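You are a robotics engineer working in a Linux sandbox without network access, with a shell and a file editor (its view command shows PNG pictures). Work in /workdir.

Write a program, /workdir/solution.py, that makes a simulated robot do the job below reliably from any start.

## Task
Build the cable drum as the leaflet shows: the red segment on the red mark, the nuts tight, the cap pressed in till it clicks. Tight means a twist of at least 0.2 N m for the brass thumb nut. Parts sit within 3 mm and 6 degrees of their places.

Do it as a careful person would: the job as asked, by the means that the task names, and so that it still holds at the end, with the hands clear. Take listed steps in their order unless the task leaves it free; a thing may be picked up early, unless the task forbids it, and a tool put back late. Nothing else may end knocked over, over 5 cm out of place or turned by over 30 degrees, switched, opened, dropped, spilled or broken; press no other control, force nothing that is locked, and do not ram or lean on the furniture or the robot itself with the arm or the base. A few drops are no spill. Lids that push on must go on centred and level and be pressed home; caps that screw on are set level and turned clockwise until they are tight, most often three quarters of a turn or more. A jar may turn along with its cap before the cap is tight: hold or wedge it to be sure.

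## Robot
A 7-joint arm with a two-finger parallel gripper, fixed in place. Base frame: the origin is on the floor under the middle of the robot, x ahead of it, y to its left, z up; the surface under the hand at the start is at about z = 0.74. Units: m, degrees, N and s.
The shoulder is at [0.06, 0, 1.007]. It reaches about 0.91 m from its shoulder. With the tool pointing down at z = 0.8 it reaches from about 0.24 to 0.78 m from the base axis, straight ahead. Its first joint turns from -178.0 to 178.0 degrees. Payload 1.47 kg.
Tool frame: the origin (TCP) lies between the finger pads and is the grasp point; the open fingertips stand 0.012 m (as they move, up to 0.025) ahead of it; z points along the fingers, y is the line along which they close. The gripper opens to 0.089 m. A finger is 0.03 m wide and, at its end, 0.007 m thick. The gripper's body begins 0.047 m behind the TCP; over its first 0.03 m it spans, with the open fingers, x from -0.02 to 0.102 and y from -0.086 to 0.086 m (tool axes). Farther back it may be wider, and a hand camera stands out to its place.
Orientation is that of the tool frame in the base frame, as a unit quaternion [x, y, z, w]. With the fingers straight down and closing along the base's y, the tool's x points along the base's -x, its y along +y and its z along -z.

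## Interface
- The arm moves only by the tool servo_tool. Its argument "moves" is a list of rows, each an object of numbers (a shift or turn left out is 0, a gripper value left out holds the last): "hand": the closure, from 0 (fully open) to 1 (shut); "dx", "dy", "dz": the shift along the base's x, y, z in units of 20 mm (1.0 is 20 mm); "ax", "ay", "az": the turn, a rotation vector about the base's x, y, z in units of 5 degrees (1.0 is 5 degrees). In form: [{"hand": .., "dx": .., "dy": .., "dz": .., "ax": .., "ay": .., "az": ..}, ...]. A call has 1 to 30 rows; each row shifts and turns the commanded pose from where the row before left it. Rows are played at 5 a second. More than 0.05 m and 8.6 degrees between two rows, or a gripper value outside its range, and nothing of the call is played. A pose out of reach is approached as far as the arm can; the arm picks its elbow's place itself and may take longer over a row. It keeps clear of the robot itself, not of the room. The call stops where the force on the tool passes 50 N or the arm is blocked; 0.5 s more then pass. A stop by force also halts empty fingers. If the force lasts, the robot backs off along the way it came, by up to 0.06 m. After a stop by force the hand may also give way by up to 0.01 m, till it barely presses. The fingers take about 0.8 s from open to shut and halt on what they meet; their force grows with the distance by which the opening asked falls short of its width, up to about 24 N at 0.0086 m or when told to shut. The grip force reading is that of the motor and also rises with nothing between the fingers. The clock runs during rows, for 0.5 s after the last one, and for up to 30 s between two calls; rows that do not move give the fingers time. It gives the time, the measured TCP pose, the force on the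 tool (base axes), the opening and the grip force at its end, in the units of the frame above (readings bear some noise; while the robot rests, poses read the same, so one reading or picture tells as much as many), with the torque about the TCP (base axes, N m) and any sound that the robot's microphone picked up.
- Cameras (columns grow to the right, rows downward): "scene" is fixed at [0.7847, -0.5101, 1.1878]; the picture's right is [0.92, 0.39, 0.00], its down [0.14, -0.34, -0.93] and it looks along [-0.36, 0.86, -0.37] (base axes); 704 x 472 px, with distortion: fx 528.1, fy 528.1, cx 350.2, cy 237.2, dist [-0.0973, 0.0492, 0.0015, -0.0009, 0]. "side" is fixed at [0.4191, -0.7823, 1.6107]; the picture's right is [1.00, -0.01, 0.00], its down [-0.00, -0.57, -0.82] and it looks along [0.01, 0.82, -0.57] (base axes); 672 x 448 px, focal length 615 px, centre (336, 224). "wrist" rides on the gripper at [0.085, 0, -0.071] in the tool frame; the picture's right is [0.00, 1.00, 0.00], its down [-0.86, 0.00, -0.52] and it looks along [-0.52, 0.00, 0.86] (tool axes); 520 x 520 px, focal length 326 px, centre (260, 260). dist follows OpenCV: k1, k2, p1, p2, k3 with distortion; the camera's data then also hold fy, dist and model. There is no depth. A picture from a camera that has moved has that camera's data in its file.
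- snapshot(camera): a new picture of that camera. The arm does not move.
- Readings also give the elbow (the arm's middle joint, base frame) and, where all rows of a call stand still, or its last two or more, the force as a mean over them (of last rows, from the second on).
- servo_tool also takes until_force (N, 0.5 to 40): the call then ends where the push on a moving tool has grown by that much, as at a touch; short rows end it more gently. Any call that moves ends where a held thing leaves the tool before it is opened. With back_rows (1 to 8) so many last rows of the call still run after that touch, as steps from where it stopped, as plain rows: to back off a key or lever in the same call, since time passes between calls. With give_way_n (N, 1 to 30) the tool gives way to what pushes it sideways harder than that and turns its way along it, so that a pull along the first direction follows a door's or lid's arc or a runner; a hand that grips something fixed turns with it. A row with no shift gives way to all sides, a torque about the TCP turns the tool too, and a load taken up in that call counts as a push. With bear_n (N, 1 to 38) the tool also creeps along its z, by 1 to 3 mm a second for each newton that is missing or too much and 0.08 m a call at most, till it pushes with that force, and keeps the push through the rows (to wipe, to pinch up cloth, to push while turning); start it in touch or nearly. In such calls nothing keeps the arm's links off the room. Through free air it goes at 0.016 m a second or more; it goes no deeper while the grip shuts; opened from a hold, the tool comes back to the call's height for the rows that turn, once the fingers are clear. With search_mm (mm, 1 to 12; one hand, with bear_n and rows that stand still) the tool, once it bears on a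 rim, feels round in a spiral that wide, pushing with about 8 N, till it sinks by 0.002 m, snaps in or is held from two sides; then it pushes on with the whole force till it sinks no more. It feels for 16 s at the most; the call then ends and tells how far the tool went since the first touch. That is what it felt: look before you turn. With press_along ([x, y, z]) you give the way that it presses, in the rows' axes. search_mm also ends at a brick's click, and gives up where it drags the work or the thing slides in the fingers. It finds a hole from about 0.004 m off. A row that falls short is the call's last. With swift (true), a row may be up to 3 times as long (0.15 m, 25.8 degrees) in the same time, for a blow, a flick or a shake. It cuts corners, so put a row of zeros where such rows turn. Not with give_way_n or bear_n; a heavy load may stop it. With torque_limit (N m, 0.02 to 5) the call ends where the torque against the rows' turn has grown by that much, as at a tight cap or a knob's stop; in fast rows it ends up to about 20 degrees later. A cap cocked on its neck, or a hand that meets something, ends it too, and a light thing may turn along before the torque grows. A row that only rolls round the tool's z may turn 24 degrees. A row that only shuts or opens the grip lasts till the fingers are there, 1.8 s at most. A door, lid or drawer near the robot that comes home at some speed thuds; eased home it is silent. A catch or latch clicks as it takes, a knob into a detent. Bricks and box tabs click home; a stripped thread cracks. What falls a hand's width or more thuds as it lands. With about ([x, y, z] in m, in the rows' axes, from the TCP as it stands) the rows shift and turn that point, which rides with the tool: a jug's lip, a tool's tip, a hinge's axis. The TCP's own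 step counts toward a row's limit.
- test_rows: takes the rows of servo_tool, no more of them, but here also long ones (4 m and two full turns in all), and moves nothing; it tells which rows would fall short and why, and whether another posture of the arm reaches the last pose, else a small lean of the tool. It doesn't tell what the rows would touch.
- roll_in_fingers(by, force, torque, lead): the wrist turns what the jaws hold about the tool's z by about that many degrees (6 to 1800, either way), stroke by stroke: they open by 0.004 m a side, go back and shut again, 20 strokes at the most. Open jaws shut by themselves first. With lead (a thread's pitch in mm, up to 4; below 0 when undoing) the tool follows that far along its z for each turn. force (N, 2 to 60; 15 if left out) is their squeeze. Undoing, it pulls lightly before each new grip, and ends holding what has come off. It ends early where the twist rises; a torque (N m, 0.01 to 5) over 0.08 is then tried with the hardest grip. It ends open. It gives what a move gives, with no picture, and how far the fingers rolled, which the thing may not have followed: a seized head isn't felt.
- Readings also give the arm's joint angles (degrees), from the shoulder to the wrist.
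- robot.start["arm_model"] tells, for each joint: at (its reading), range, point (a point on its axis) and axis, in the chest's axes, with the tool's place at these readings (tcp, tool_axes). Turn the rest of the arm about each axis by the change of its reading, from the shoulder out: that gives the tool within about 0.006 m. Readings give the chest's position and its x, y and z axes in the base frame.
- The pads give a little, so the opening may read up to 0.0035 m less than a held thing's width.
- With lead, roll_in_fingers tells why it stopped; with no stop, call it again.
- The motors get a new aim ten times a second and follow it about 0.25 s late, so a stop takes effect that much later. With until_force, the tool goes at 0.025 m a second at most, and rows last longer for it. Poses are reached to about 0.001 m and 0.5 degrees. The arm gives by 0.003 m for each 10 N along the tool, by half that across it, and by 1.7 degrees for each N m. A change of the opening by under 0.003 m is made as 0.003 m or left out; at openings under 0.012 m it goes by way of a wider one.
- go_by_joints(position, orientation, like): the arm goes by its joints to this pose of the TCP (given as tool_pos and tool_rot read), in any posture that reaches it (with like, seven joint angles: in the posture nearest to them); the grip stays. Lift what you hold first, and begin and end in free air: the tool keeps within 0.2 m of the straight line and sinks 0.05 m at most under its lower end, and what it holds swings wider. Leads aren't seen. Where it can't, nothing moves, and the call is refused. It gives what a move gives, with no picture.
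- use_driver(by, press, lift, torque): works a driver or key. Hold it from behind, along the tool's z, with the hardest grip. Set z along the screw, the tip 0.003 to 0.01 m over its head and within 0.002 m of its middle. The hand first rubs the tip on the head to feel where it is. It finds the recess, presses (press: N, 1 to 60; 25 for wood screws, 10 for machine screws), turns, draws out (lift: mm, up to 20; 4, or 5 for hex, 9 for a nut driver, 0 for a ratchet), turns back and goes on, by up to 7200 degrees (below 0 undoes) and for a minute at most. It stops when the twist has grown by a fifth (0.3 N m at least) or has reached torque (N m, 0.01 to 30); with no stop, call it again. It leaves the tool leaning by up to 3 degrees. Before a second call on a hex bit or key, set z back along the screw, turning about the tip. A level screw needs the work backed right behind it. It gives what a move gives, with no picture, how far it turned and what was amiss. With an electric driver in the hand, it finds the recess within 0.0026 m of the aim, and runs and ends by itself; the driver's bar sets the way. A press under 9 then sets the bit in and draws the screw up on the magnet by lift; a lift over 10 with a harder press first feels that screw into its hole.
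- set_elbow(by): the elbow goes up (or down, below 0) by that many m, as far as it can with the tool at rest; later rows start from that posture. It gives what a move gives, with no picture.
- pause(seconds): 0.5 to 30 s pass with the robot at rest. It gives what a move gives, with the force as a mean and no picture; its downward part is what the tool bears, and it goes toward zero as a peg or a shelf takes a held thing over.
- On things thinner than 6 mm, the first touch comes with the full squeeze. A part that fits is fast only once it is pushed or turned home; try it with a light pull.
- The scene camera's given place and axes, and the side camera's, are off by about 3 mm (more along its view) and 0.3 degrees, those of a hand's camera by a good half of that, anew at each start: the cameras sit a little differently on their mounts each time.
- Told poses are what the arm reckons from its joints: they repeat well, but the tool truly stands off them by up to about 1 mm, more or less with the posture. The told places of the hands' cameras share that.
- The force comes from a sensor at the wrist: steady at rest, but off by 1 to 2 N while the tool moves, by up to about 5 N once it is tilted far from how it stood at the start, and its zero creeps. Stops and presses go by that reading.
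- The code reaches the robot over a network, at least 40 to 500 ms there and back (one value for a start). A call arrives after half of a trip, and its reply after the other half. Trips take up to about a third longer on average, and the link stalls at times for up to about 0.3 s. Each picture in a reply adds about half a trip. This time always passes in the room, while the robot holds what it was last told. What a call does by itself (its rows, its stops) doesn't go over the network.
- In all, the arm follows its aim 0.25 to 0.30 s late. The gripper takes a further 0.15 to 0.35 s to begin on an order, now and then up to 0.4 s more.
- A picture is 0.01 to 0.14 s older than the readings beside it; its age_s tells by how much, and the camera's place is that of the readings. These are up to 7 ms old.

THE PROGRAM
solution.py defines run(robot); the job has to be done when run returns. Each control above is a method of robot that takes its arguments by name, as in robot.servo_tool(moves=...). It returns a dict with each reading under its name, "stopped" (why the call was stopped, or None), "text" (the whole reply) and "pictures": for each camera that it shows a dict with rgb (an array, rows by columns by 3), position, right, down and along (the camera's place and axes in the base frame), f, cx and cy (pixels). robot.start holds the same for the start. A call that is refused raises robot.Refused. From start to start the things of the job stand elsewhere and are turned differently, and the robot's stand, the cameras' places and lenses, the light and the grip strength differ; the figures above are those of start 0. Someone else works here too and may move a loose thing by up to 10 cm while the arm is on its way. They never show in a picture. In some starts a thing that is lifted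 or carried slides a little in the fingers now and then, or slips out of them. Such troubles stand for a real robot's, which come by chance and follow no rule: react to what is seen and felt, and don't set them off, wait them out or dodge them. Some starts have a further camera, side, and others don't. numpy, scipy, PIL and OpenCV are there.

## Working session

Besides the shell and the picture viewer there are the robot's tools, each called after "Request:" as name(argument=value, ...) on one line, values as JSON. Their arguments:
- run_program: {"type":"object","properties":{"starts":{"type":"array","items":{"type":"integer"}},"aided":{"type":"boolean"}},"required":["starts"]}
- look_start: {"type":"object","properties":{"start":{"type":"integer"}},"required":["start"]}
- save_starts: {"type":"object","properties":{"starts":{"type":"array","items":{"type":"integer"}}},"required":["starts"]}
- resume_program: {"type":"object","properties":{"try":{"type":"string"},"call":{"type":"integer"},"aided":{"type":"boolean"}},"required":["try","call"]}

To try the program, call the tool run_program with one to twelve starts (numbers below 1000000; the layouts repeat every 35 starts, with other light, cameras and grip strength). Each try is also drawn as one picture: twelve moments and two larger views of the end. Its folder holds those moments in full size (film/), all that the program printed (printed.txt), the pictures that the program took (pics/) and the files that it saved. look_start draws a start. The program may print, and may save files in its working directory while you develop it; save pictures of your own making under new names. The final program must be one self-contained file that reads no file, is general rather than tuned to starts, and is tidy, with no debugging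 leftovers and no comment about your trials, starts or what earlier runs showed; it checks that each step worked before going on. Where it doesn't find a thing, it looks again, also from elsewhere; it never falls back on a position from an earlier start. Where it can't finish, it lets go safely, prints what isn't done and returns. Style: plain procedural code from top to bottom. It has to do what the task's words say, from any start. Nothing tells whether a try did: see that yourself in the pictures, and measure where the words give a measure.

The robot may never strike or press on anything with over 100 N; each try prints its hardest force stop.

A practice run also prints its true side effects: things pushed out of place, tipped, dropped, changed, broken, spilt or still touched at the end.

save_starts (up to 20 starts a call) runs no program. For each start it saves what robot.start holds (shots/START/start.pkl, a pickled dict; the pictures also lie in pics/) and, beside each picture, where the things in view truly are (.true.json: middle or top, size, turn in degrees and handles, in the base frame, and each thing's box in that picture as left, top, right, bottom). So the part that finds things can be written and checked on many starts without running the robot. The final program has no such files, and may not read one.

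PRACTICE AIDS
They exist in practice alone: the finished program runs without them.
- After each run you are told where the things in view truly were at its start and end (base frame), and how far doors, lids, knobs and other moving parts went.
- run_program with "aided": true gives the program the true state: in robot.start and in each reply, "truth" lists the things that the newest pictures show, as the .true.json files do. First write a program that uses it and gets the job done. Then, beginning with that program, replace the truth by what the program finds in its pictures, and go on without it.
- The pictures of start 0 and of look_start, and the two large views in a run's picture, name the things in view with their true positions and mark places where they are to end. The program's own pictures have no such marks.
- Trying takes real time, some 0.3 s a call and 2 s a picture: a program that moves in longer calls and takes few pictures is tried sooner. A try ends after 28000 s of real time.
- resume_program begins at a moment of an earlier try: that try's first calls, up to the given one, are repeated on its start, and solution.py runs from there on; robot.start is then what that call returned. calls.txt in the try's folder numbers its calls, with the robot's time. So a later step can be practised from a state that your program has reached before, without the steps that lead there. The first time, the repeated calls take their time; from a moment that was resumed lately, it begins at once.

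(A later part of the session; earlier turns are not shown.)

Request:
run_program(starts=[0,6], aided=true)

```text
start 0: the program ran to its end; ended at 1036 s after 628 calls; force stops 0; side effects: none; picture: runs/009_start0/film.png
truly, at the start (base frame, m): red rim segment middle [0.355, 0.433, 0.765], turned -43.0 degrees; white rim segment middle [0.28, 0.48, 0.765], turned -136.0 degrees; white rim segment middle [0.411, 0.489, 0.765], turned -47.0 degrees; white rim segment middle [0.269, 0.628, 0.763], turned 100.0 degrees; white rim segment middle [0.298, 0.376, 0.765], turned -44.0 degrees; white rim segment middle [0.188, 0.488, 0.765], turned -136.0 degrees; top drum cheek middle [0.687, 0.136, 0.771], turned -45.0 degrees; spacer sleeve middle [0.182, 0.409, 0.766], turned 127.0 degrees; spacer sleeve middle [0.244, 0.364, 0.766], turned 123.0 degrees; spacer sleeve middle [0.325, 0.551, 0.766], turned -119.0 degrees; anchor pin middle [0.646, -0.019, 0.776], turned -45.0 degrees; brass thumb nut middle [0.375, 0.24, 0.761], turned -72.0 degrees; brass thumb nut middle [0.472, 0.161, 0.761], turned 71.0 degrees; brass thumb nut middle [0.532, 0.066, 0.761], turned 120.0 degrees; shaft cap middle [0.592, 0.033, 0.763], turned -45.0 degrees; drum hub middle [0.507, 0.316, 0.798], turned -45.0 degrees
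truly, at the end (base frame, m): red rim segment middle [0.451, 0.261, 0.799], turned -45.0 degrees; white rim segment middle [0.487, 0.391, 0.799], turned -165.0 degrees; white rim segment middle [0.563, 0.372, 0.799], turned 135.0 degrees; white rim segment middle [0.432, 0.336, 0.799], turned -105.0 degrees; white rim segment middle [0.528, 0.24, 0.799], turned 15.0 degrees; white rim segment middle [0.583, 0.295, 0.799], turned 75.0 degrees; top drum cheek middle [0.688, 0.136, 0.771], turned -46.0 degrees; spacer sleeve middle [0.455, 0.303, 0.8], turned 136.0 degrees; spacer sleeve middle [0.546, 0.278, 0.8], turned 78.0 degrees; spacer sleeve middle [0.521, 0.368, 0.8], turned -127.0 degrees; anchor pin middle [0.646, -0.019, 0.776], turned -45.0 degrees; brass thumb nut middle [0.375, 0.24, 0.761], turned -72.0 degrees; brass thumb nut middle [0.472, 0.161, 0.761], turned 71.0 degrees; brass thumb nut middle [0.532, 0.066, 0.761], turned 120.0 degrees; shaft cap middle [0.592, 0.033, 0.763], turned -45.0 degrees
Not done: cheek

start 6: the program ran to its end; ended at 1359 s after 349 calls; force stops 0; side effects: none; picture: runs/009_start6/film.png
truly, at the start (base frame, m): red rim segment middle [0.39, 0.468, 0.765], turned -43.0 degrees; white rim segment middle [0.3, 0.558, 0.765], turned -48.0 degrees; white rim segment middle [0.447, 0.524, 0.765], turned -47.0 degrees; white rim segment middle [0.362, 0.66, 0.765], turned 47.0 degrees; white rim segment middle [0.334, 0.411, 0.765], turned -44.0 degrees; white rim segment middle [0.213, 0.532, 0.765], turned 109.0 degrees; top drum cheek middle [0.723, 0.171, 0.771], turned -45.0 degrees; spacer sleeve middle [0.254, 0.428, 0.766], turned -91.0 degrees; spacer sleeve middle [0.334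, 0.312, 0.752], turned 14.0 degrees; spacer sleeve middle [0.296, 0.367, 0.766], turned -170.0 degrees; anchor pin middle [0.682, 0.017, 0.776], turned -45.0 degrees; brass thumb nut middle [0.485, 0.195, 0.761], turned -100.0 degrees; brass thumb nut middle [0.533, 0.165, 0.761], turned -45.0 degrees; brass thumb nut middle [0.409, 0.3, 0.761], turned 61.0 degrees; shaft cap middle [0.631, 0.061, 0.763], turned 131.0 degrees; drum hub middle [0.542, 0.351, 0.798], turned -45.0 degrees
truly, at the end (base frame, m): red rim segment middle [0.488, 0.296, 0.799], turned -45.0 degrees; white rim segment middle [0.523, 0.427, 0.799], turned -165.0 degrees; white rim segment middle [0.599, 0.407, 0.799], turned 135.0 degrees; white rim segment middle [0.619, 0.331, 0.799], turned 75.0 degrees; white rim segment middle [0.468, 0.372, 0.799], turned -105.0 degrees; white rim segment middle [0.564, 0.276, 0.799], turned 15.0 degrees; top drum cheek middle [0.543, 0.351, 0.822], turned -45.0 degrees; spacer sleeve middle [0.557, 0.404, 0.8], turned -93.0 degrees; spacer sleeve middle [0.491, 0.338, 0.8], turned 164.0 degrees; spacer sleeve middle [0.582, 0.313, 0.8], turned 116.0 degrees; anchor pin middle [0.485, 0.293, 0.811], turned -44.0 degrees; brass thumb nut middle [0.491, 0.338, 0.824], turned -155.0 degrees; brass thumb nut middle [0.557, 0.404, 0.824], turned -132.0 degrees; brass thumb nut middle [0.581, 0.313, 0.824], turned -158.0 degrees; shaft cap middle [0.544, 0.351, 0.851], turned 163.0 degrees; drum hub middle [0.543, 0.352, 0.798], turned -45.0 degrees
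```

```bash
cd /workdir; sed -n '/STEP cheek/,$p' runs/009_start6/log.txt | cut -c1-420 | awk '/STEP nut/{n++} n!=2&&n!=3||/STEP/{print} /STEP pin/{n=9}' | head -70
```

```text
530 STEP cheek 55
540       call 214 go_by_joints  F [-0.1, 0.5, 0.3] {}
548  inspect cheek [62, 63] 0.89 [255.2 -0.6 13.1] tilt 0 yaw -0 moved [-0.3 -0.6 0.1]
548  plan (np.float64(0.0), [0.0456, 0, 0, 0.0], '[0.0 0.0 89.3] tilt 180 yaw 0')
554  last look 64 0.88 [0.1 -0.0 -0.0 | -0.0 -0.0 -0.1]
562  gripped 0.046 [0.4 0.5 0.5 | 0.1 -0.1 -0.2] [-0.9, 0.4, 1.4]
568   grip 65 0.84 [-0.4 -0.2 -0.0 | -0.1 0.1 -0.0]
574   lowered [0.0 0.0 -0.0] [0.3 0.1 -0.6 | -0.2 -0.2 0.4] [0.2, 0.9, -1.6]
578   seated 66 0.83 [0.6 -0.7 -0.6 | -0.1 -0.2 0.3]
578 STEP nut 56
589  inspect nut [67, 68] 0.71 [124.8 -138.1 8.0] tilt 0 yaw 45 moved [0.2 0.2 -0.2]
589  plan (np.float64(0.04), [0.0254, 0, 0, np.float64(0.04)], '[-27.0 46.8 94.0] tilt 180 yaw -15')
596  last look 69 0.77 [-0.1 0.2 0.0 | 0.0 0.0 0.0]
603  gripped 0.0256 [-0.6 0.2 0.3 | 0.1 -0.0 0.0] [-0.3, 0.2, 0.2]
610   grip 70 0.74 [-0.0 -0.0 -0.0 | -0.0 -0.1 -0.0]
614   lowered [0.2 -0.2 -0.0] [-0.2 0.5 11.7 | -0.3 -0.1 -0.0] [-0.4, 0.5, 0.1]
677       call 249 roll_in_fingers {'by': 1800, 'force': 20, 'torque': 0.3, 'lead': 1.25} F [-0.6, 0.5, 0.0] {'fingers rolled': 970.0, 'strokes': 6}
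677 t: 676.8
tool_pos: [0.5574, 0.404, 0.8555]
tool_rot: [-0.418, 0.909, -0.001, -0.004]
wrist_force: [-0.6, 0.5, 0.0]
mean force: [-0.5, 0.31, -0.01]
torque: [-0.07, -0.1, 0.01]
opening: 0.0384
grasp_force: 0.0
joint angles: [52.1, 41.5, -18.6, 78.1, 13.7, 63.1, 162.2]
elbow: [0.2149, 0.1721, 1.193]
chest position: [0.0, -0.0001, 1.0072]
chest axes: [[1.0, 0.0, 0.0], [0.0, 1.0, 0.0], [0.0, 0.0, 1.0]]
fingers rolled: 970.0
strokes: 6 [-0.3 1.3 8.0 | -0.4 0.0 -70.7]
739       call 251 roll_in_fingers {'by': 1800, 'force': 20, 'torque': 0.3, 'lead': 1.25} F [-0.5, 0.7, -0.1] {'fingers rolled': 900.0, 'strokes': 6}
739 t: 738.8
tool_pos: [0.5572, 0.4034, 0.8524]
tool_rot: [-0.414, 0.91, 0.005, -0.007]
wrist_force: [-0.5, 0.7, -0.1]
mean force: [-0.51, 0.54, -0.09]
torque: [-0.09, -0.09, 0.0]
opening: 0.0384
grasp_force: 0.1
joint angles: [51.6, 41.7, -18.2, 78.0, 14.2, 63.1, 162.2]
elbow: [0.2169, 0.172, 1.192]
chest position: [0.0, -0.0001, 1.0072]
chest axes: [[1.0, 0.0, 0.0], [0.0, 1.0, 0.0], [0.0, 0.0, 1.0]]
fingers rolled: 900.0
strokes: 6 [-0.5 0.7 4.9 | -0.3 0.8 -71.2]
784       call 253 roll_in_fingers {'by': 1800, 'force': 20, 'torque': 0.3, 'lead': 1.25} F [-0.3, 0.6, -0.2] {'stopped': 'the twist at the wrist rose to the torque asked for', 'fingers rolled': 363.0, 'strokes': 5}
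784 t: 784.4
tool_pos: [0.5568, 0.4033, 0.8514]
tool_rot: [0.969, 0.246, -0.004, 0.0]
wrist_force: [-0.3, 0.6, -0.2]
mean force: [-0.41, 0.56, -0.25]
torque: [-0.08, -0.06, 0.0]
opening: 0.038
grasp_force: 0.1
joint angles: [31.3, 40.5, 10.8, 79.0, -7.7, 61.6, 14.8]
elbow: [0.251, 0.128, 1.1959]
chest position: [0.0, -0.0001, 1.0072]
chest axes: [[1.0, 0.0, 0.0], [0.0, 1.0, 0.0], [0.0, 0.0, 1.0]]
fingers rolled: 363.0
strokes: 5
stopped: the twist at the wrist rose to the torque asked for [-0.9 0.6 3.9 | 0.4 0.5 88.4]
789   seated 74 0.76 [0.7 0.3 -0.1 | 0.0 0.0 -0.0]
789 STEP nut 58
1048 STEP nut 60
1260 STEP pin 63
1274  inspect pin [91, 92] 0.67 [334.7 -138.5 33.6] tilt 0 yaw 45 moved [0.2 -0.2 0.0]
1274  plan (np.float64(0.76), [0.018, 0, 0, np.float64(0.7)], '[0.0 -83.0 94.6] tilt 180 yaw 0')
1283  last look 93 0.61 [-0.6 -0.5 0.0 | 0.0 -0.0 -0.0]
1290  gripped 0.0176 [0.4 0.1 0.4 | 0.1 -0.3 -0.1] [-0.8, 0.6, 0.0]
```

```bash
cd /workdir && sed -n '/STEP cheek/,$p' runs/009_start0/log.txt | cut -c1-170 | head -40; grep -h "lowered" runs/009_start*/log.txt | cut -c1-100 | head -24
```

```text
445 STEP cheek 51
454  inspect cheek [64, 65] 0.88 [255.0 0.4 13.0] tilt 0 yaw -0 moved [0.3 0.3 -0.0]
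454  plan (np.float64(0.0), [0.0456, 0, 0, 0.0], '[0.0 0.0 89.3] tilt 180 yaw -15')
458  last look 66 0.88 [0.3 -0.1 0.1 | -0.0 -0.0 -0.2]
464  gripped 0.0445 [0.5 -0.4 -0.0 | -0.3 -0.6 -0.1] [-0.1, 0.8, 0.2]
467       call 237   F [-0.3, 0.0, 0.3] {'stopped': 'row 5: the held thing left the tool', 'stopped in row 5': 'the held thing left the tool; the commanded pose is now th
467    travel failed True [-177.9 178.1 -24.8 | 0.0 0.6 0.2] [15.9, 36.9, -5.0, 75.9, 3.4, 67.2, 70.8] [ 35.  20.   0. 106.   1.  54.  95.]
467   carry failed False
467  DROPPED [251.2 0.7 149.7] tilt 180 yaw -15
509       call 262 go_by_joints  F [0.0, 0.1, -0.1] {}
578       call 310 go_by_joints  F [-0.3, -0.1, 0.2] {}
648       call 358 go_by_joints  F [-0.2, -0.1, 0.4] {}
717       call 406 go_by_joints  F [0.0, -0.4, 0.3] {}
786       call 454 go_by_joints  F [-0.6, 0.0, 0.6] {}
855       call 502 go_by_joints  F [-0.8, -0.3, 0.5] {}
925       call 550 go_by_joints  F [-0.7, -0.3, 0.8] {}
994       call 598 go_by_joints  F [-0.5, -0.6, 1.1] {}
119   lowered [0.1 0.0 0.0] [0.1 -0.1 0.7 | -0.2 -0.2 -0.1] [0.7, -0.8, 0.5]
158   lowered [-0.3 0.1 0.0] [0.2 1.1 14.5 | 0.1 -0.3 0.0] [-0.2, 0.0, 0.9]
164   lowered [-0.1 0.2 0.0] [0.4 0.2 0.6 | -0.0 -0.3 0.1] [-1.4, -1.2, 5.7]
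207   lowered [-0.1 0.1 0.0] [0.2 -0.0 -0.5 | -0.2 0.1 0.3] [-2.3, 0.8, 2.4]
246   lowered [-0.3 0.1 0.0] [-0.0 -0.3 -0.9 | -0.0 0.1 0.0] [-1.0, -1.0, 4.0]
278   lowered [-0.1 0.2 0.0] [-0.2 0.1 -0.8 | -0.2 -0.0 -0.3] [-1.0, -0.3, 0.6]
321   lowered [0.3 -0.1 0.0] [0.1 0.2 -0.2 | 0.1 0.1 0.1] [-0.8, 0.4, 2.7]
358   lowered [-0.4 0.2 0.0] [-0.1 0.8 20.2 | -0.0 -0.1 -0.0] [-0.3, 0.0, -0.4]
362   lowered [-0.3 0.2 0.0] [0.2 0.1 20.3 | 0.4 0.1 -0.5] [-0.5, -0.4, -0.3]
368   lowered [-0.3 0.2 0.0] [-0.7 -0.2 -2.1 | 0.0 -0.2 -0.0] [-1.0, 2.6, 0.6]
406   lowered [0.1 0.2 0.0] [-0.5 0.4 -0.8 | -0.1 -0.4 -0.0] [-1.4, 0.2, 2.1]
442   lowered [-0.2 0.1 0.0] [-0.3 -0.1 -1.7 | 0.0 -0.0 -0.0] [-0.2, -0.3, 0.1]
140   lowered [-0.1 0.1 0.0] [-0.0 0.4 -0.9 | -0.0 -0.2 0.0] [-0.3, 0.8, 0.5]
192   lowered [0.1 -0.2 0.0] [0.1 0.3 -0.7 | 0.1 0.0 0.0] [-0.8, -0.7, 3.5]
236   lowered [-0.1 -0.3 0.0] [0.5 0.4 -0.5 | -0.1 -0.1 0.2] [-0.4, -0.6, 1.3]
282   lowered [-0.0 -0.1 0.0] [-0.5 0.3 -0.6 | -0.1 0.1 -0.0] [0.6, 0.5, 2.6]
330   lowered [-0.2 -0.1 0.0] [-0.1 -0.1 -0.6 | 0.0 -0.1 0.1] [-0.3, 0.0, 2.4]
375   lowered [0.3 -0.2 0.0] [-0.3 -0.3 -0.7 | -0.0 0.0 0.3] [-0.7, -0.3, 0.6]
420   lowered [0.2 -0.3 0.0] [0.1 0.1 -1.9 | -0.1 0.1 -0.0] [0.1, 0.2, 0.2]
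463   lowered [0.1 -0.2 0.0] [-0.0 0.8 44.1 | -0.1 0.2 -0.0] [-0.4, 0.3, 0.3]
472   lowered [0.2 -0.1 0.0] [0.3 0.2 -1.2 | 0.1 -0.3 0.0] [-0.1, 0.3, 1.4]
526   lowered [-0.1 -0.3 -0.0] [0.4 0.5 -0.6 | 0.2 -0.3 0.4] [-0.3, -0.4, 1.9]
574   lowered [0.0 0.0 -0.0] [0.3 0.1 -0.6 | -0.2 -0.2 0.4] [0.2, 0.9, -1.6]
614   lowered [0.2 -0.2 -0.0] [-0.2 0.5 11.7 | -0.3 -0.1 -0.0] [-0.4, 0.5, 0.1]
```

```bash
cd /workdir && wc -l src/*.py && ls dev runs
```

```text
   14 src/00_head.py
   20 src/01_debug.py
  186 src/10_geometry.py
  122 src/20_kit.py
  232 src/30_arm.py
  203 src/40_seeing.py
   37 src/45_kit_search.py
  262 src/50_finding.py
  176 src/60_grasps.py
  166 src/70_handling.py
  136 src/80_job.py
 1554 total
dev:
D.pkl
D2.pkl
D3.pkl
build.sh
core0.py
data.py
dims.py
dims2.py
dims3.py
fing.py
lib.py
m.py
mont.py
t_find.py
t_ik.py
tab.py
tri.py
tri2.py
truth.py
v.py
x_base.py
x_collect.py
x_fine.py

runs:
003_start0
004_start0
005_start17
005_start27
005_start30
006_start1
006_start11
006_start18
006_start19
006_start20
006_start25
006_start33
006_start34
006_start5
006_start7
007_start0
008_start0
009_start0
009_start6
```

```bash
cd /workdir && cat src/00_head.py src/01_debug.py src/10_geometry.py src/20_kit.py
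```

```text
"""Builds the cable drum of the leaflet: rim segments, sleeves, top cheek, nuts, anchor pin and cap."""
import functools
import itertools

import cv2
import numpy as np
from numpy.linalg import norm
from scipy import ndimage
from scipy.spatial.transform import Rotation

X, Y, Z = np.eye(3)
MM = 0.001


import pickle, time  #D
np.set_printoptions(precision=2, suppress=True, linewidth=200)  #D
LOG = {"file": None, "views": 0, "t": 0}  #D
def log(*words):  #D
    if LOG["file"]: print(f"{LOG['t']:.0f}", *words, file=LOG["file"], flush=True)  #D
def mm(step): return "[" + " ".join(f"{x * 1e3:.1f}" for x in step[:3]) + (" | " + " ".join(f"{x:.1f}" for x in np.degrees(step[3:])) if len(step) > 3 else "") + "]"  #D
def where(job, frame):  #D
    f = inverse(job["kit"]) @ frame  #D
    return f"{mm(f[:3, 3])} tilt {angle_between(f[:3, 2], Z):.0f} yaw {np.degrees(np.arctan2(f[1, 0], f[0, 0])):.0f}"  #D
def log_call(job, name, arguments, r):  #D
    LOG["t"] = r["t"]; LOG["calls"] = LOG.get("calls", 0) + 1  #D
    extra = {k: v for k, v in r.items() if k not in ("t", "tool_pos", "tool_rot", "wrist_force", "torque", "opening", "grasp_force", "joint angles", "elbow", "text", "pictures", "truth", "chest position", "chest axes", "mean force", "joints allow a turn about the tool's z of") and v is not None}  #D
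    options = {k: v for k, v in arguments.items() if k not in ("moves", "orientation", "position", "like", "until_force")}  #D
    if extra.get("stopped"): extra["stopped"] = extra["stopped"].replace("stopped in ", "").replace("; the commanded pose is now the measured one", "").replace("the force on the tool changed by as much as was asked", "touch")  #D
    if extra or options or name != "servo_tool": log("      call", LOG["calls"], name.replace("servo_tool", ""), options or "", "F", r["wrist_force"], extra)  #D
def keep_view(job, reply, view):  #D
    LOG["views"] += 1; LOG["calls"] = LOG.get("calls", 0) + 1; view["n"] = LOG["views"]  #D
    picture = dict(reply["pictures"]["wrist"]); picture["rgb"] = cv2.imencode(".png", picture["rgb"])[1]  #D
    state = {k: v for k, v in job.items() if k not in ("robot", "reading")}; state["reading"] = {k: v for k, v in job["reading"].items() if k not in ("pictures", "truth")}  #D
    with open("views.pkl", "ab") as f: pickle.dump((picture, state, reply.get("truth")), f)  #D
# ---------------------------------------------------------------- poses and solids

def turn(vector):
    """Rotation matrix of a rotation vector in radians."""
    return cv2.Rodrigues(np.asarray(vector, float))[0]


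def turn_vector(rotation):
    return Rotation.from_matrix(rotation).as_rotvec()


def about(axis, degrees):
    return turn(np.asarray(axis, float) * np.radians(degrees))


def pose(position=(0, 0, 0), rotation=None):
    result = np.eye(4)
    result[:3, 3] = position
    if rotation is not None:
        result[:3, :3] = rotation
    return result


def inverse(frame):
    return pose(-frame[:3, :3].T @ frame[:3, 3], frame[:3, :3].T)


def apply(frame, points):
    return np.asarray(points) @ frame[:3, :3].T + frame[:3, 3]


def shifted(frame, shift):
    return pose(frame[:3, 3] + shift, frame[:3, :3])


def nudged(frame, step):
    """The frame shifted by step[:3] and turned about its own origin by step[3:], both in the parent's axes."""
    return pose(frame[:3, 3] + step[:3], turn(step[3:6]) @ frame[:3, :3])


def difference(goal, frame):
    """The step that nudges frame onto goal."""
    return np.r_[goal[:3, 3] - frame[:3, 3], turn_vector(goal[:3, :3] @ frame[:3, :3].T)]


def unit(vector):
    return np.asarray(vector, float) / max(norm(vector), 1e-12)


def angle_between(first, second):
    return np.degrees(np.arccos(np.clip(unit(first) @ unit(second), -1, 1)))


def swing(source, target):
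    """The shortest rotation that takes one direction to another."""
    axis = np.cross(source, target)
    if norm(axis) < 1e-9:
        axis = np.cross(source, X if abs(source[0]) < 0.9 else Y)
    return about(unit(axis), angle_between(source, target))


def bearing_of(frame):
    """The compass direction of a frame's x axis, in degrees."""
    return np.degrees(np.arctan2(frame[1, 0], frame[0, 0]))


def polar(radius, degrees, z=0.0):
    return np.array([radius * np.cos(np.radians(degrees)), radius * np.sin(np.radians(degrees)), z])


def disc(radius, low, high, at=(0, 0)):
    return "disc", (radius,), (high - low) / 2, pose((at[0], at[1], (low + high) / 2))


def box(xs, ys, zs, frame=np.eye(4)):
    low, high = np.sort([xs, ys, zs]).T
    half = (high - low) / 2
    return "box", tuple(half[:2]), half[2], frame @ pose((low + high) / 2)


def arc(inner, outer, half_angle, half_height, at):
    """A ring sector that is symmetric about its y axis."""
    return "arc", (outer, inner, np.radians(half_angle)), half_height, pose(at)


def placed(solids, frame):
    return [(shape, size, height, frame @ own) for shape, size, height, own in solids]


def flat_distance(shape, size, x, y):
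    """Signed distance to the cross-section of a solid."""
    if shape == "box":
        dx, dy = abs(x) - size[0], abs(y) - size[1]
        return np.hypot(np.maximum(dx, 0), np.maximum(dy, 0)) + np.minimum(np.maximum(dx, dy), 0)
    radius = np.hypot(x, y)
    if shape == "disc":
        return radius - size[0]
    beyond_end = abs(x) * np.cos(size[2]) - y * np.sin(size[2])
    return np.maximum(np.maximum(radius - size[0], size[1] - radius), beyond_end)


def distance(solid, points):
    """Signed distance from points to a solid."""
    shape, size, height, frame = solid
    local = (points - frame[:3, 3]) @ frame[:3, :3]
    flat, tall = flat_distance(shape, size, local[..., 0], local[..., 1]), abs(local[..., 2]) - height
    return np.hypot(np.maximum(flat, 0), np.maximum(tall, 0)) + np.minimum(np.maximum(flat, tall), 0)


def hidden(points, eye, solids, grow):
    """Which of the points the solids, grown by a margin, hide from the eye."""
    result = np.zeros(len(points), bool)
    if not len(points):
        return result
    centre = points.mean(0)
    spread, sight = norm(points - centre, axis=1).max(), eye - centre
    for shape, size, height, frame in solids:
        offset = frame[:3, 3] - centre
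        aside = offset - sight * min(max(offset @ sight / (sight @ sight), 0), 1)
        if (aside @ aside) ** 0.5 > spread + sum(size[:2]) + height + grow:
            continue
        start = (points - frame[:3, 3]) @ frame[:3, :3]
        ray = (eye - frame[:3, 3]) @ frame[:3, :3] - start + 1e-12
        enter, leave = np.zeros(len(points)), np.ones(len(points))
        for axis, half in enumerate((*size, height)) if shape == "box" else [(2, height)]:
            first, second = (-half - grow - start[:, axis]) / ray[:, axis], (half + grow - start[:, axis]) / ray[:, axis]
            enter, leave = np.maximum(enter, np.minimum(first, second)), np.minimum(leave, np.maximum(first, second))
        if shape != "box":
            square = ray[:, 0] ** 2 + ray[:, 1] ** 2
            middle = -(start[:, 0] * ray[:, 0] + start[:, 1] * ray[:, 1]) / square
            reach = middle ** 2 - (start[:, 0] ** 2 + start[:, 1] ** 2 - (size[0] + grow) ** 2) / square
            reach = np.sqrt(np.maximum(reach, 0))
            enter, leave = np.maximum(enter, middle - reach), np.minimum(leave, middle + reach)
        hit = leave > enter
        if shape == "arc" and hit.any():
            along = enter[hit, None] + (leave - enter)[hit, None] * np.linspace(0, 1, 14) ** 2
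            x, y = start[hit, :1] + along * ray[hit, :1], start[hit, 1:2] + along * ray[hit, 1:2]
            hit[hit] = (flat_distance(shape, size, x, y) < grow).any(1)
        result |= hit
    return result


# ---------------------------------------------------------------- edges of models

def rim(radius, z, at=(0, 0), span=(0, 360), step=0.002):
    """Samples of a circular edge: one row of point and tangent each."""
    count = max(12, int(radius * np.radians(span[1] - span[0]) / step))
    angles = np.radians(span[0] + (span[1] - span[0]) * (np.arange(count) + 0.5) / count)
    cos, sin, one = np.cos(angles), np.sin(angles), np.ones(count)
    return np.c_[at[0] + radius * cos, at[1] + radius * sin, z * one, -sin, cos, 0 * one]


def line(*corners, step=0.002):
    """Samples of the straight edges that join the corners."""
    rows = []
    for start, end in zip(np.array(corners[:-1], float), np.array(corners[1:], float)):
        count = max(2, int(norm(end - start) / step))
        points = start + (end - start) * ((np.arange(count) + 0.5) / count)[:, None]
        rows.append(np.c_[points, np.tile(unit(end - start), (count, 1))])
    return np.vstack(rows)


def wall(radius, low, high, at=(0, 0), step=0.002):
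    """Samples of a cylinder's axis with its radius; the two outlines follow from the eye's place."""
    heights = line((*at[:2], low), (*at[:2], high), step=step)[:, :3]
    return np.c_[heights, np.full(len(heights), radius)]


def model(solids, edges, walls=(), pieces=()):
    """A shape: its solids, its sharp edges, its round walls, and corner points of its coloured convex pieces."""
    return {"solids": solids, "edges": np.vstack(edges), "walls": np.vstack([np.zeros((0, 4)), *walls]), "pieces": pieces}


def outline(shape, frame, eye):
    """Points and tangents, in the model's own axes, of the edges that face the eye."""
    eye = apply(inverse(frame), eye)
    centres, radii = shape["walls"][:, :3], shape["walls"][:, 3:]
    toward = (eye - centres) * [1, 1, 0]
    away = norm(toward, axis=1, keepdims=True) + 1e-9
    cos = np.minimum(radii / away, 1)
    across = np.cross(toward, Z) / away * np.sqrt(1 - cos ** 2) * radii
    centres = centres + toward / away * cos * radii
    sides = np.vstack([centres + across, centres - across])[np.tile(cos[:, 0] < 0.6, 2)]
    edges = np.vstack([shape["edges"], np.c_[sides, np.tile(Z, (len(sides), 1))]])
    edges = edges[~hidden(edges[:, :3], eye, shape["solids"], -0.0001)]
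    return edges[:, :3], edges[:, 3:]


# ---------------------------------------------------------------- the kit
# The kit frame lies on the drum's axis at the top of the parts board; its -y points at the red mark.

TABLE_TOP = -0.013
HUB_TOP, PIN_TOP, STUD_TOP, TUBE_TOP = 0.035, 0.049, 0.081, 0.0895
RIM_RADIUS, STUD_RADIUS = 0.083, 0.054
RIM_TOP = HUB_TOP + 0.024
CHEEK_TOP = RIM_TOP + 0.005
RED_SLOT, WHITE_SLOTS, STUD_ANGLES = 270, (90, 30, 150, 330, 210), (120, 0, 240)
STUDS = [polar(STUD_RADIUS, angle) for angle in STUD_ANGLES]
PINS = [polar(RIM_RADIUS, slot + side) for slot in (RED_SLOT, *WHITE_SLOTS) for side in (-18, 18)]
ANCHOR = polar(RIM_RADIUS, RED_SLOT)

HUB = model(
    [disc(0.1, 0, HUB_TOP), disc(0.0159, HUB_TOP, TUBE_TOP)]
    + [disc(0.003, HUB_TOP, PIN_TOP, at) for at in PINS] + [disc(0.004, HUB_TOP, STUD_TOP, at) for at in STUDS],
    [rim(0.0998, HUB_TOP, step=0.004), rim(0.0159, TUBE_TOP), rim(0.01355, TUBE_TOP),
     line((0, -0.0706, HUB_TOP), (0.0112, -0.045, HUB_TOP), (-0.0112, -0.045, HUB_TOP), (0, -0.0706, HUB_TOP)),
     line(*[(x, y, HUB_TOP) for x, y in ((-0.0122, -0.099), (-0.0122, -0.0948), (0.0122, -0.0948), (0.0122, -0.099))])]
    + [rim(0.0021, PIN_TOP, at) for at in PINS] + [rim(0.0031, STUD_TOP, at) for at in STUDS],
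    [wall(0.0159, HUB_TOP, TUBE_TOP - 0.002, step=0.003)]
    + [wall(0.003, HUB_TOP + 0.002, PIN_TOP - 0.003, at) for at in PINS]
    + [wall(0.004, HUB_TOP + 0.002, STUD_TOP - 0.003, at) for at in STUDS])

BOARD = box((-0.38, 0.38), (-0.165, 0.105), (TABLE_TOP - 0.02, 0))
TABLE = box((-0.585, 0.585), (-0.2, 0.3), (TABLE_TOP - 0.04, TABLE_TOP))
PEGS = [disc(0.003, 0, 0.008, (x, -0.138)) for x in (-0.1, -0.048, 0.004, 0.065, 0.125, 0.185)]
PIN_BLOCK = box((0.322, 0.348), (-0.151, -0.125), (0, 0.028))
LEAFLET = box((-0.215, 0.215), (0, 0.03), (0, 0.312), pose((0, 0.115, TABLE_TOP), about(X, -27.6)))
PRINTED = [LEAFLET, box((-0.218, 0.218), (0.11, 0.3), (TABLE_TOP, 0)), box((-0.167, -0.089), (0.078, 0.1), (-0.002, 0))]
WALLS = [box((-1, 1), (0.3, 0.5), (-1, 2)), box((-0.8, -0.6), (-1, 1), (-1, 2))]
FURNITURE = [BOARD, TABLE, PIN_BLOCK, LEAFLET, *PEGS, *WALLS]
ROBOT_FOOT = [box((-0.2, 0.2), (-0.2, 0.2), (0, 0.745)), disc(0.085, 0.7, 1.06, (0.06, 0))]


def segment_model(holes):
    """A rim segment about the middle of its bolt circle, bulging toward +y."""
    centre = np.array([0, -RIM_RADIUS, 0])
    radii, half_angle, faces = (0.072, 0.094), 29.4, (-0.012, 0.012)
    ends = (90 - half_angle, 90 + half_angle)
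    edges = [rim(radius, z, centre, ends, 0.003) for radius in radii for z in faces]
    for end in ends:
        corners = [centre + polar(radii[r], end, faces[z]) for r, z in ((0, 0), (0, 1), (1, 1), (1, 0), (0, 0))]
        edges.append(line(*corners, step=0.003))
    edges += [rim(0.0033, z, centre + polar(RIM_RADIUS, 90 + hole), step=0.001) for hole in holes for z in faces]
    cuts = np.array([[centre + polar(radius, angle, z) for radius in radii for z in faces] for angle in np.linspace(*ends, 6)])
    return model([arc(*radii, half_angle, 0.012, centre)], edges, pieces=np.concatenate([cuts[:-1], cuts[1:]], 1))


def round_model(*steps, bore=0.0):
    """A turned part from steps of (radius, low, high), with a bore through it."""
    edges = [rim(radius, z, step=0.0015) for radius, low, high in steps for z in (low, high)]
    if bore:
        edges += [rim(bore, z, step=0.0006) for z in (steps[0][1], steps[-1][2])]
    pieces = [np.vstack([rim(radius, z, step=0.003)[:, :3] for z in (low, high)]) for radius, low, high in steps if radius > 0.005]
    return model([disc(*step) for step in steps], edges, [wall(*step, step=0.0015) for step in steps], pieces)


MODELS = {
    "red": segment_model((-18, 0, 18)),
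    "white": segment_model((-18, 18)),
    "sleeve": round_model((0.008, -0.012, 0.012), bore=0.0045),
    "nut": round_model((0.008, -0.008, -0.002), (0.0127, -0.002, 0.008), bore=0.004),
    "pin": round_model((0.003, -0.0335, -0.0075), (0.009, -0.0075, 0.0075)),
    "cap": round_model((0.013, -0.015, -0.005), (0.016, -0.005, 0.005)),
    "cheek": model(
        [disc(0.1, -0.005, 0), disc(0.0228, 0, 0.015)],
        [rim(0.0997, 0, step=0.004), rim(0.0228, 0.015), rim(0.0167, 0.015)]
        + [rim(radius, 0, ANCHOR) for radius in (0.0037, 0.00935, 0.01295)] + [rim(0.0048, 0, at) for at in STUDS],
        [wall(0.0228, 0, 0.015)]),
}
SEGMENTS, ROUND = ("red", "white"), ("sleeve", "nut", "pin", "cap")
COUNTS = {"red": 1, "white": 5, "sleeve": 3, "cheek": 1, "nut": 3, "pin": 1, "cap": 1}
HUES = {"red": 20, "white": 122, "sleeve": 122, "nut": -88, "pin": -108, "cap": -30, "cheek": 122}


# ---------------------------------------------------------------- the hand

OPEN = 0.0887


def fingertip(opening):
    """How far the fingertips stand ahead of the TCP."""
    return np.sqrt(0.055 ** 2 - (opening / 2 - 0.009) ** 2) - 0.0299


def finger_solids(opening):
    """Pad plate, rib, knuckle and link of both fingers in the tool frame."""
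    tip = fingertip(opening)
    pieces = ((0.015, 0, 0.007, 0, 0.039), (0.006, 0.004, 0.014, 0.0095, 0.04),
              (0.014, 0.003, 0.019, 0.038, 0.07), (0.01, 0.015, 0.034, 0.048, 0.072), (0.01, 0.03, 0.05, 0.06, 0.085))
    return [box((-x, x), (side * (opening / 2 + inner), side * (opening / 2 + outer)), (tip - back, tip - front))
            for x, inner, outer, front, back in pieces for side in (-1, 1)]


HAND_BODY = [box((-0.024, 0.026), (-0.052, 0.052), (-0.08, -0.047)), box((-0.04, 0.04), (-0.052, 0.052), (-0.15, -0.08)),
             box((-0.066, -0.04), (-0.025, 0.025), (-0.135, -0.078)), box((0.07, 0.106), (-0.016, 0.016), (-0.1, -0.058))]


def skin(solid, step):
    """Points spread over the surface of a solid."""
    shape, size, height, frame = solid
    if shape == "box":
        axes = [np.linspace(-half, half, int(2 * half / step) + 2) for half in (*size, height)]
        grid = np.stack(np.meshgrid(*axes), -1).reshape(-1, 3)
        return apply(frame, grid[np.isclose(abs(grid), (*size, height)).any(1)])
    radii, span = (size[:2], 90 + np.degrees(size[2]) * np.array([-1, 1])) if shape == "arc" else (size, (0, 360))
    levels = np.linspace(-height, height, int(2 * height / step) + 2)
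    return apply(frame, np.vstack([rim(radius, z, span=span, step=step)[:, :3] for radius in radii for z in levels]))


def spheres_on(solids, step, room):
    """Points over solids, each with the room it wants around it."""
    return np.vstack([np.zeros((0, 4))] + [np.c_[points, np.full(len(points), room)] for points in (skin(solid, step) for solid in solids)])


@functools.lru_cache(64)
def hand_spheres(opening):
    fingers = finger_solids(opening)
    return np.vstack([spheres_on(fingers[:4], 0.005, 0.0008), spheres_on(fingers[4:], 0.009, 0.002), spheres_on(HAND_BODY, 0.018, 0.005)])
```

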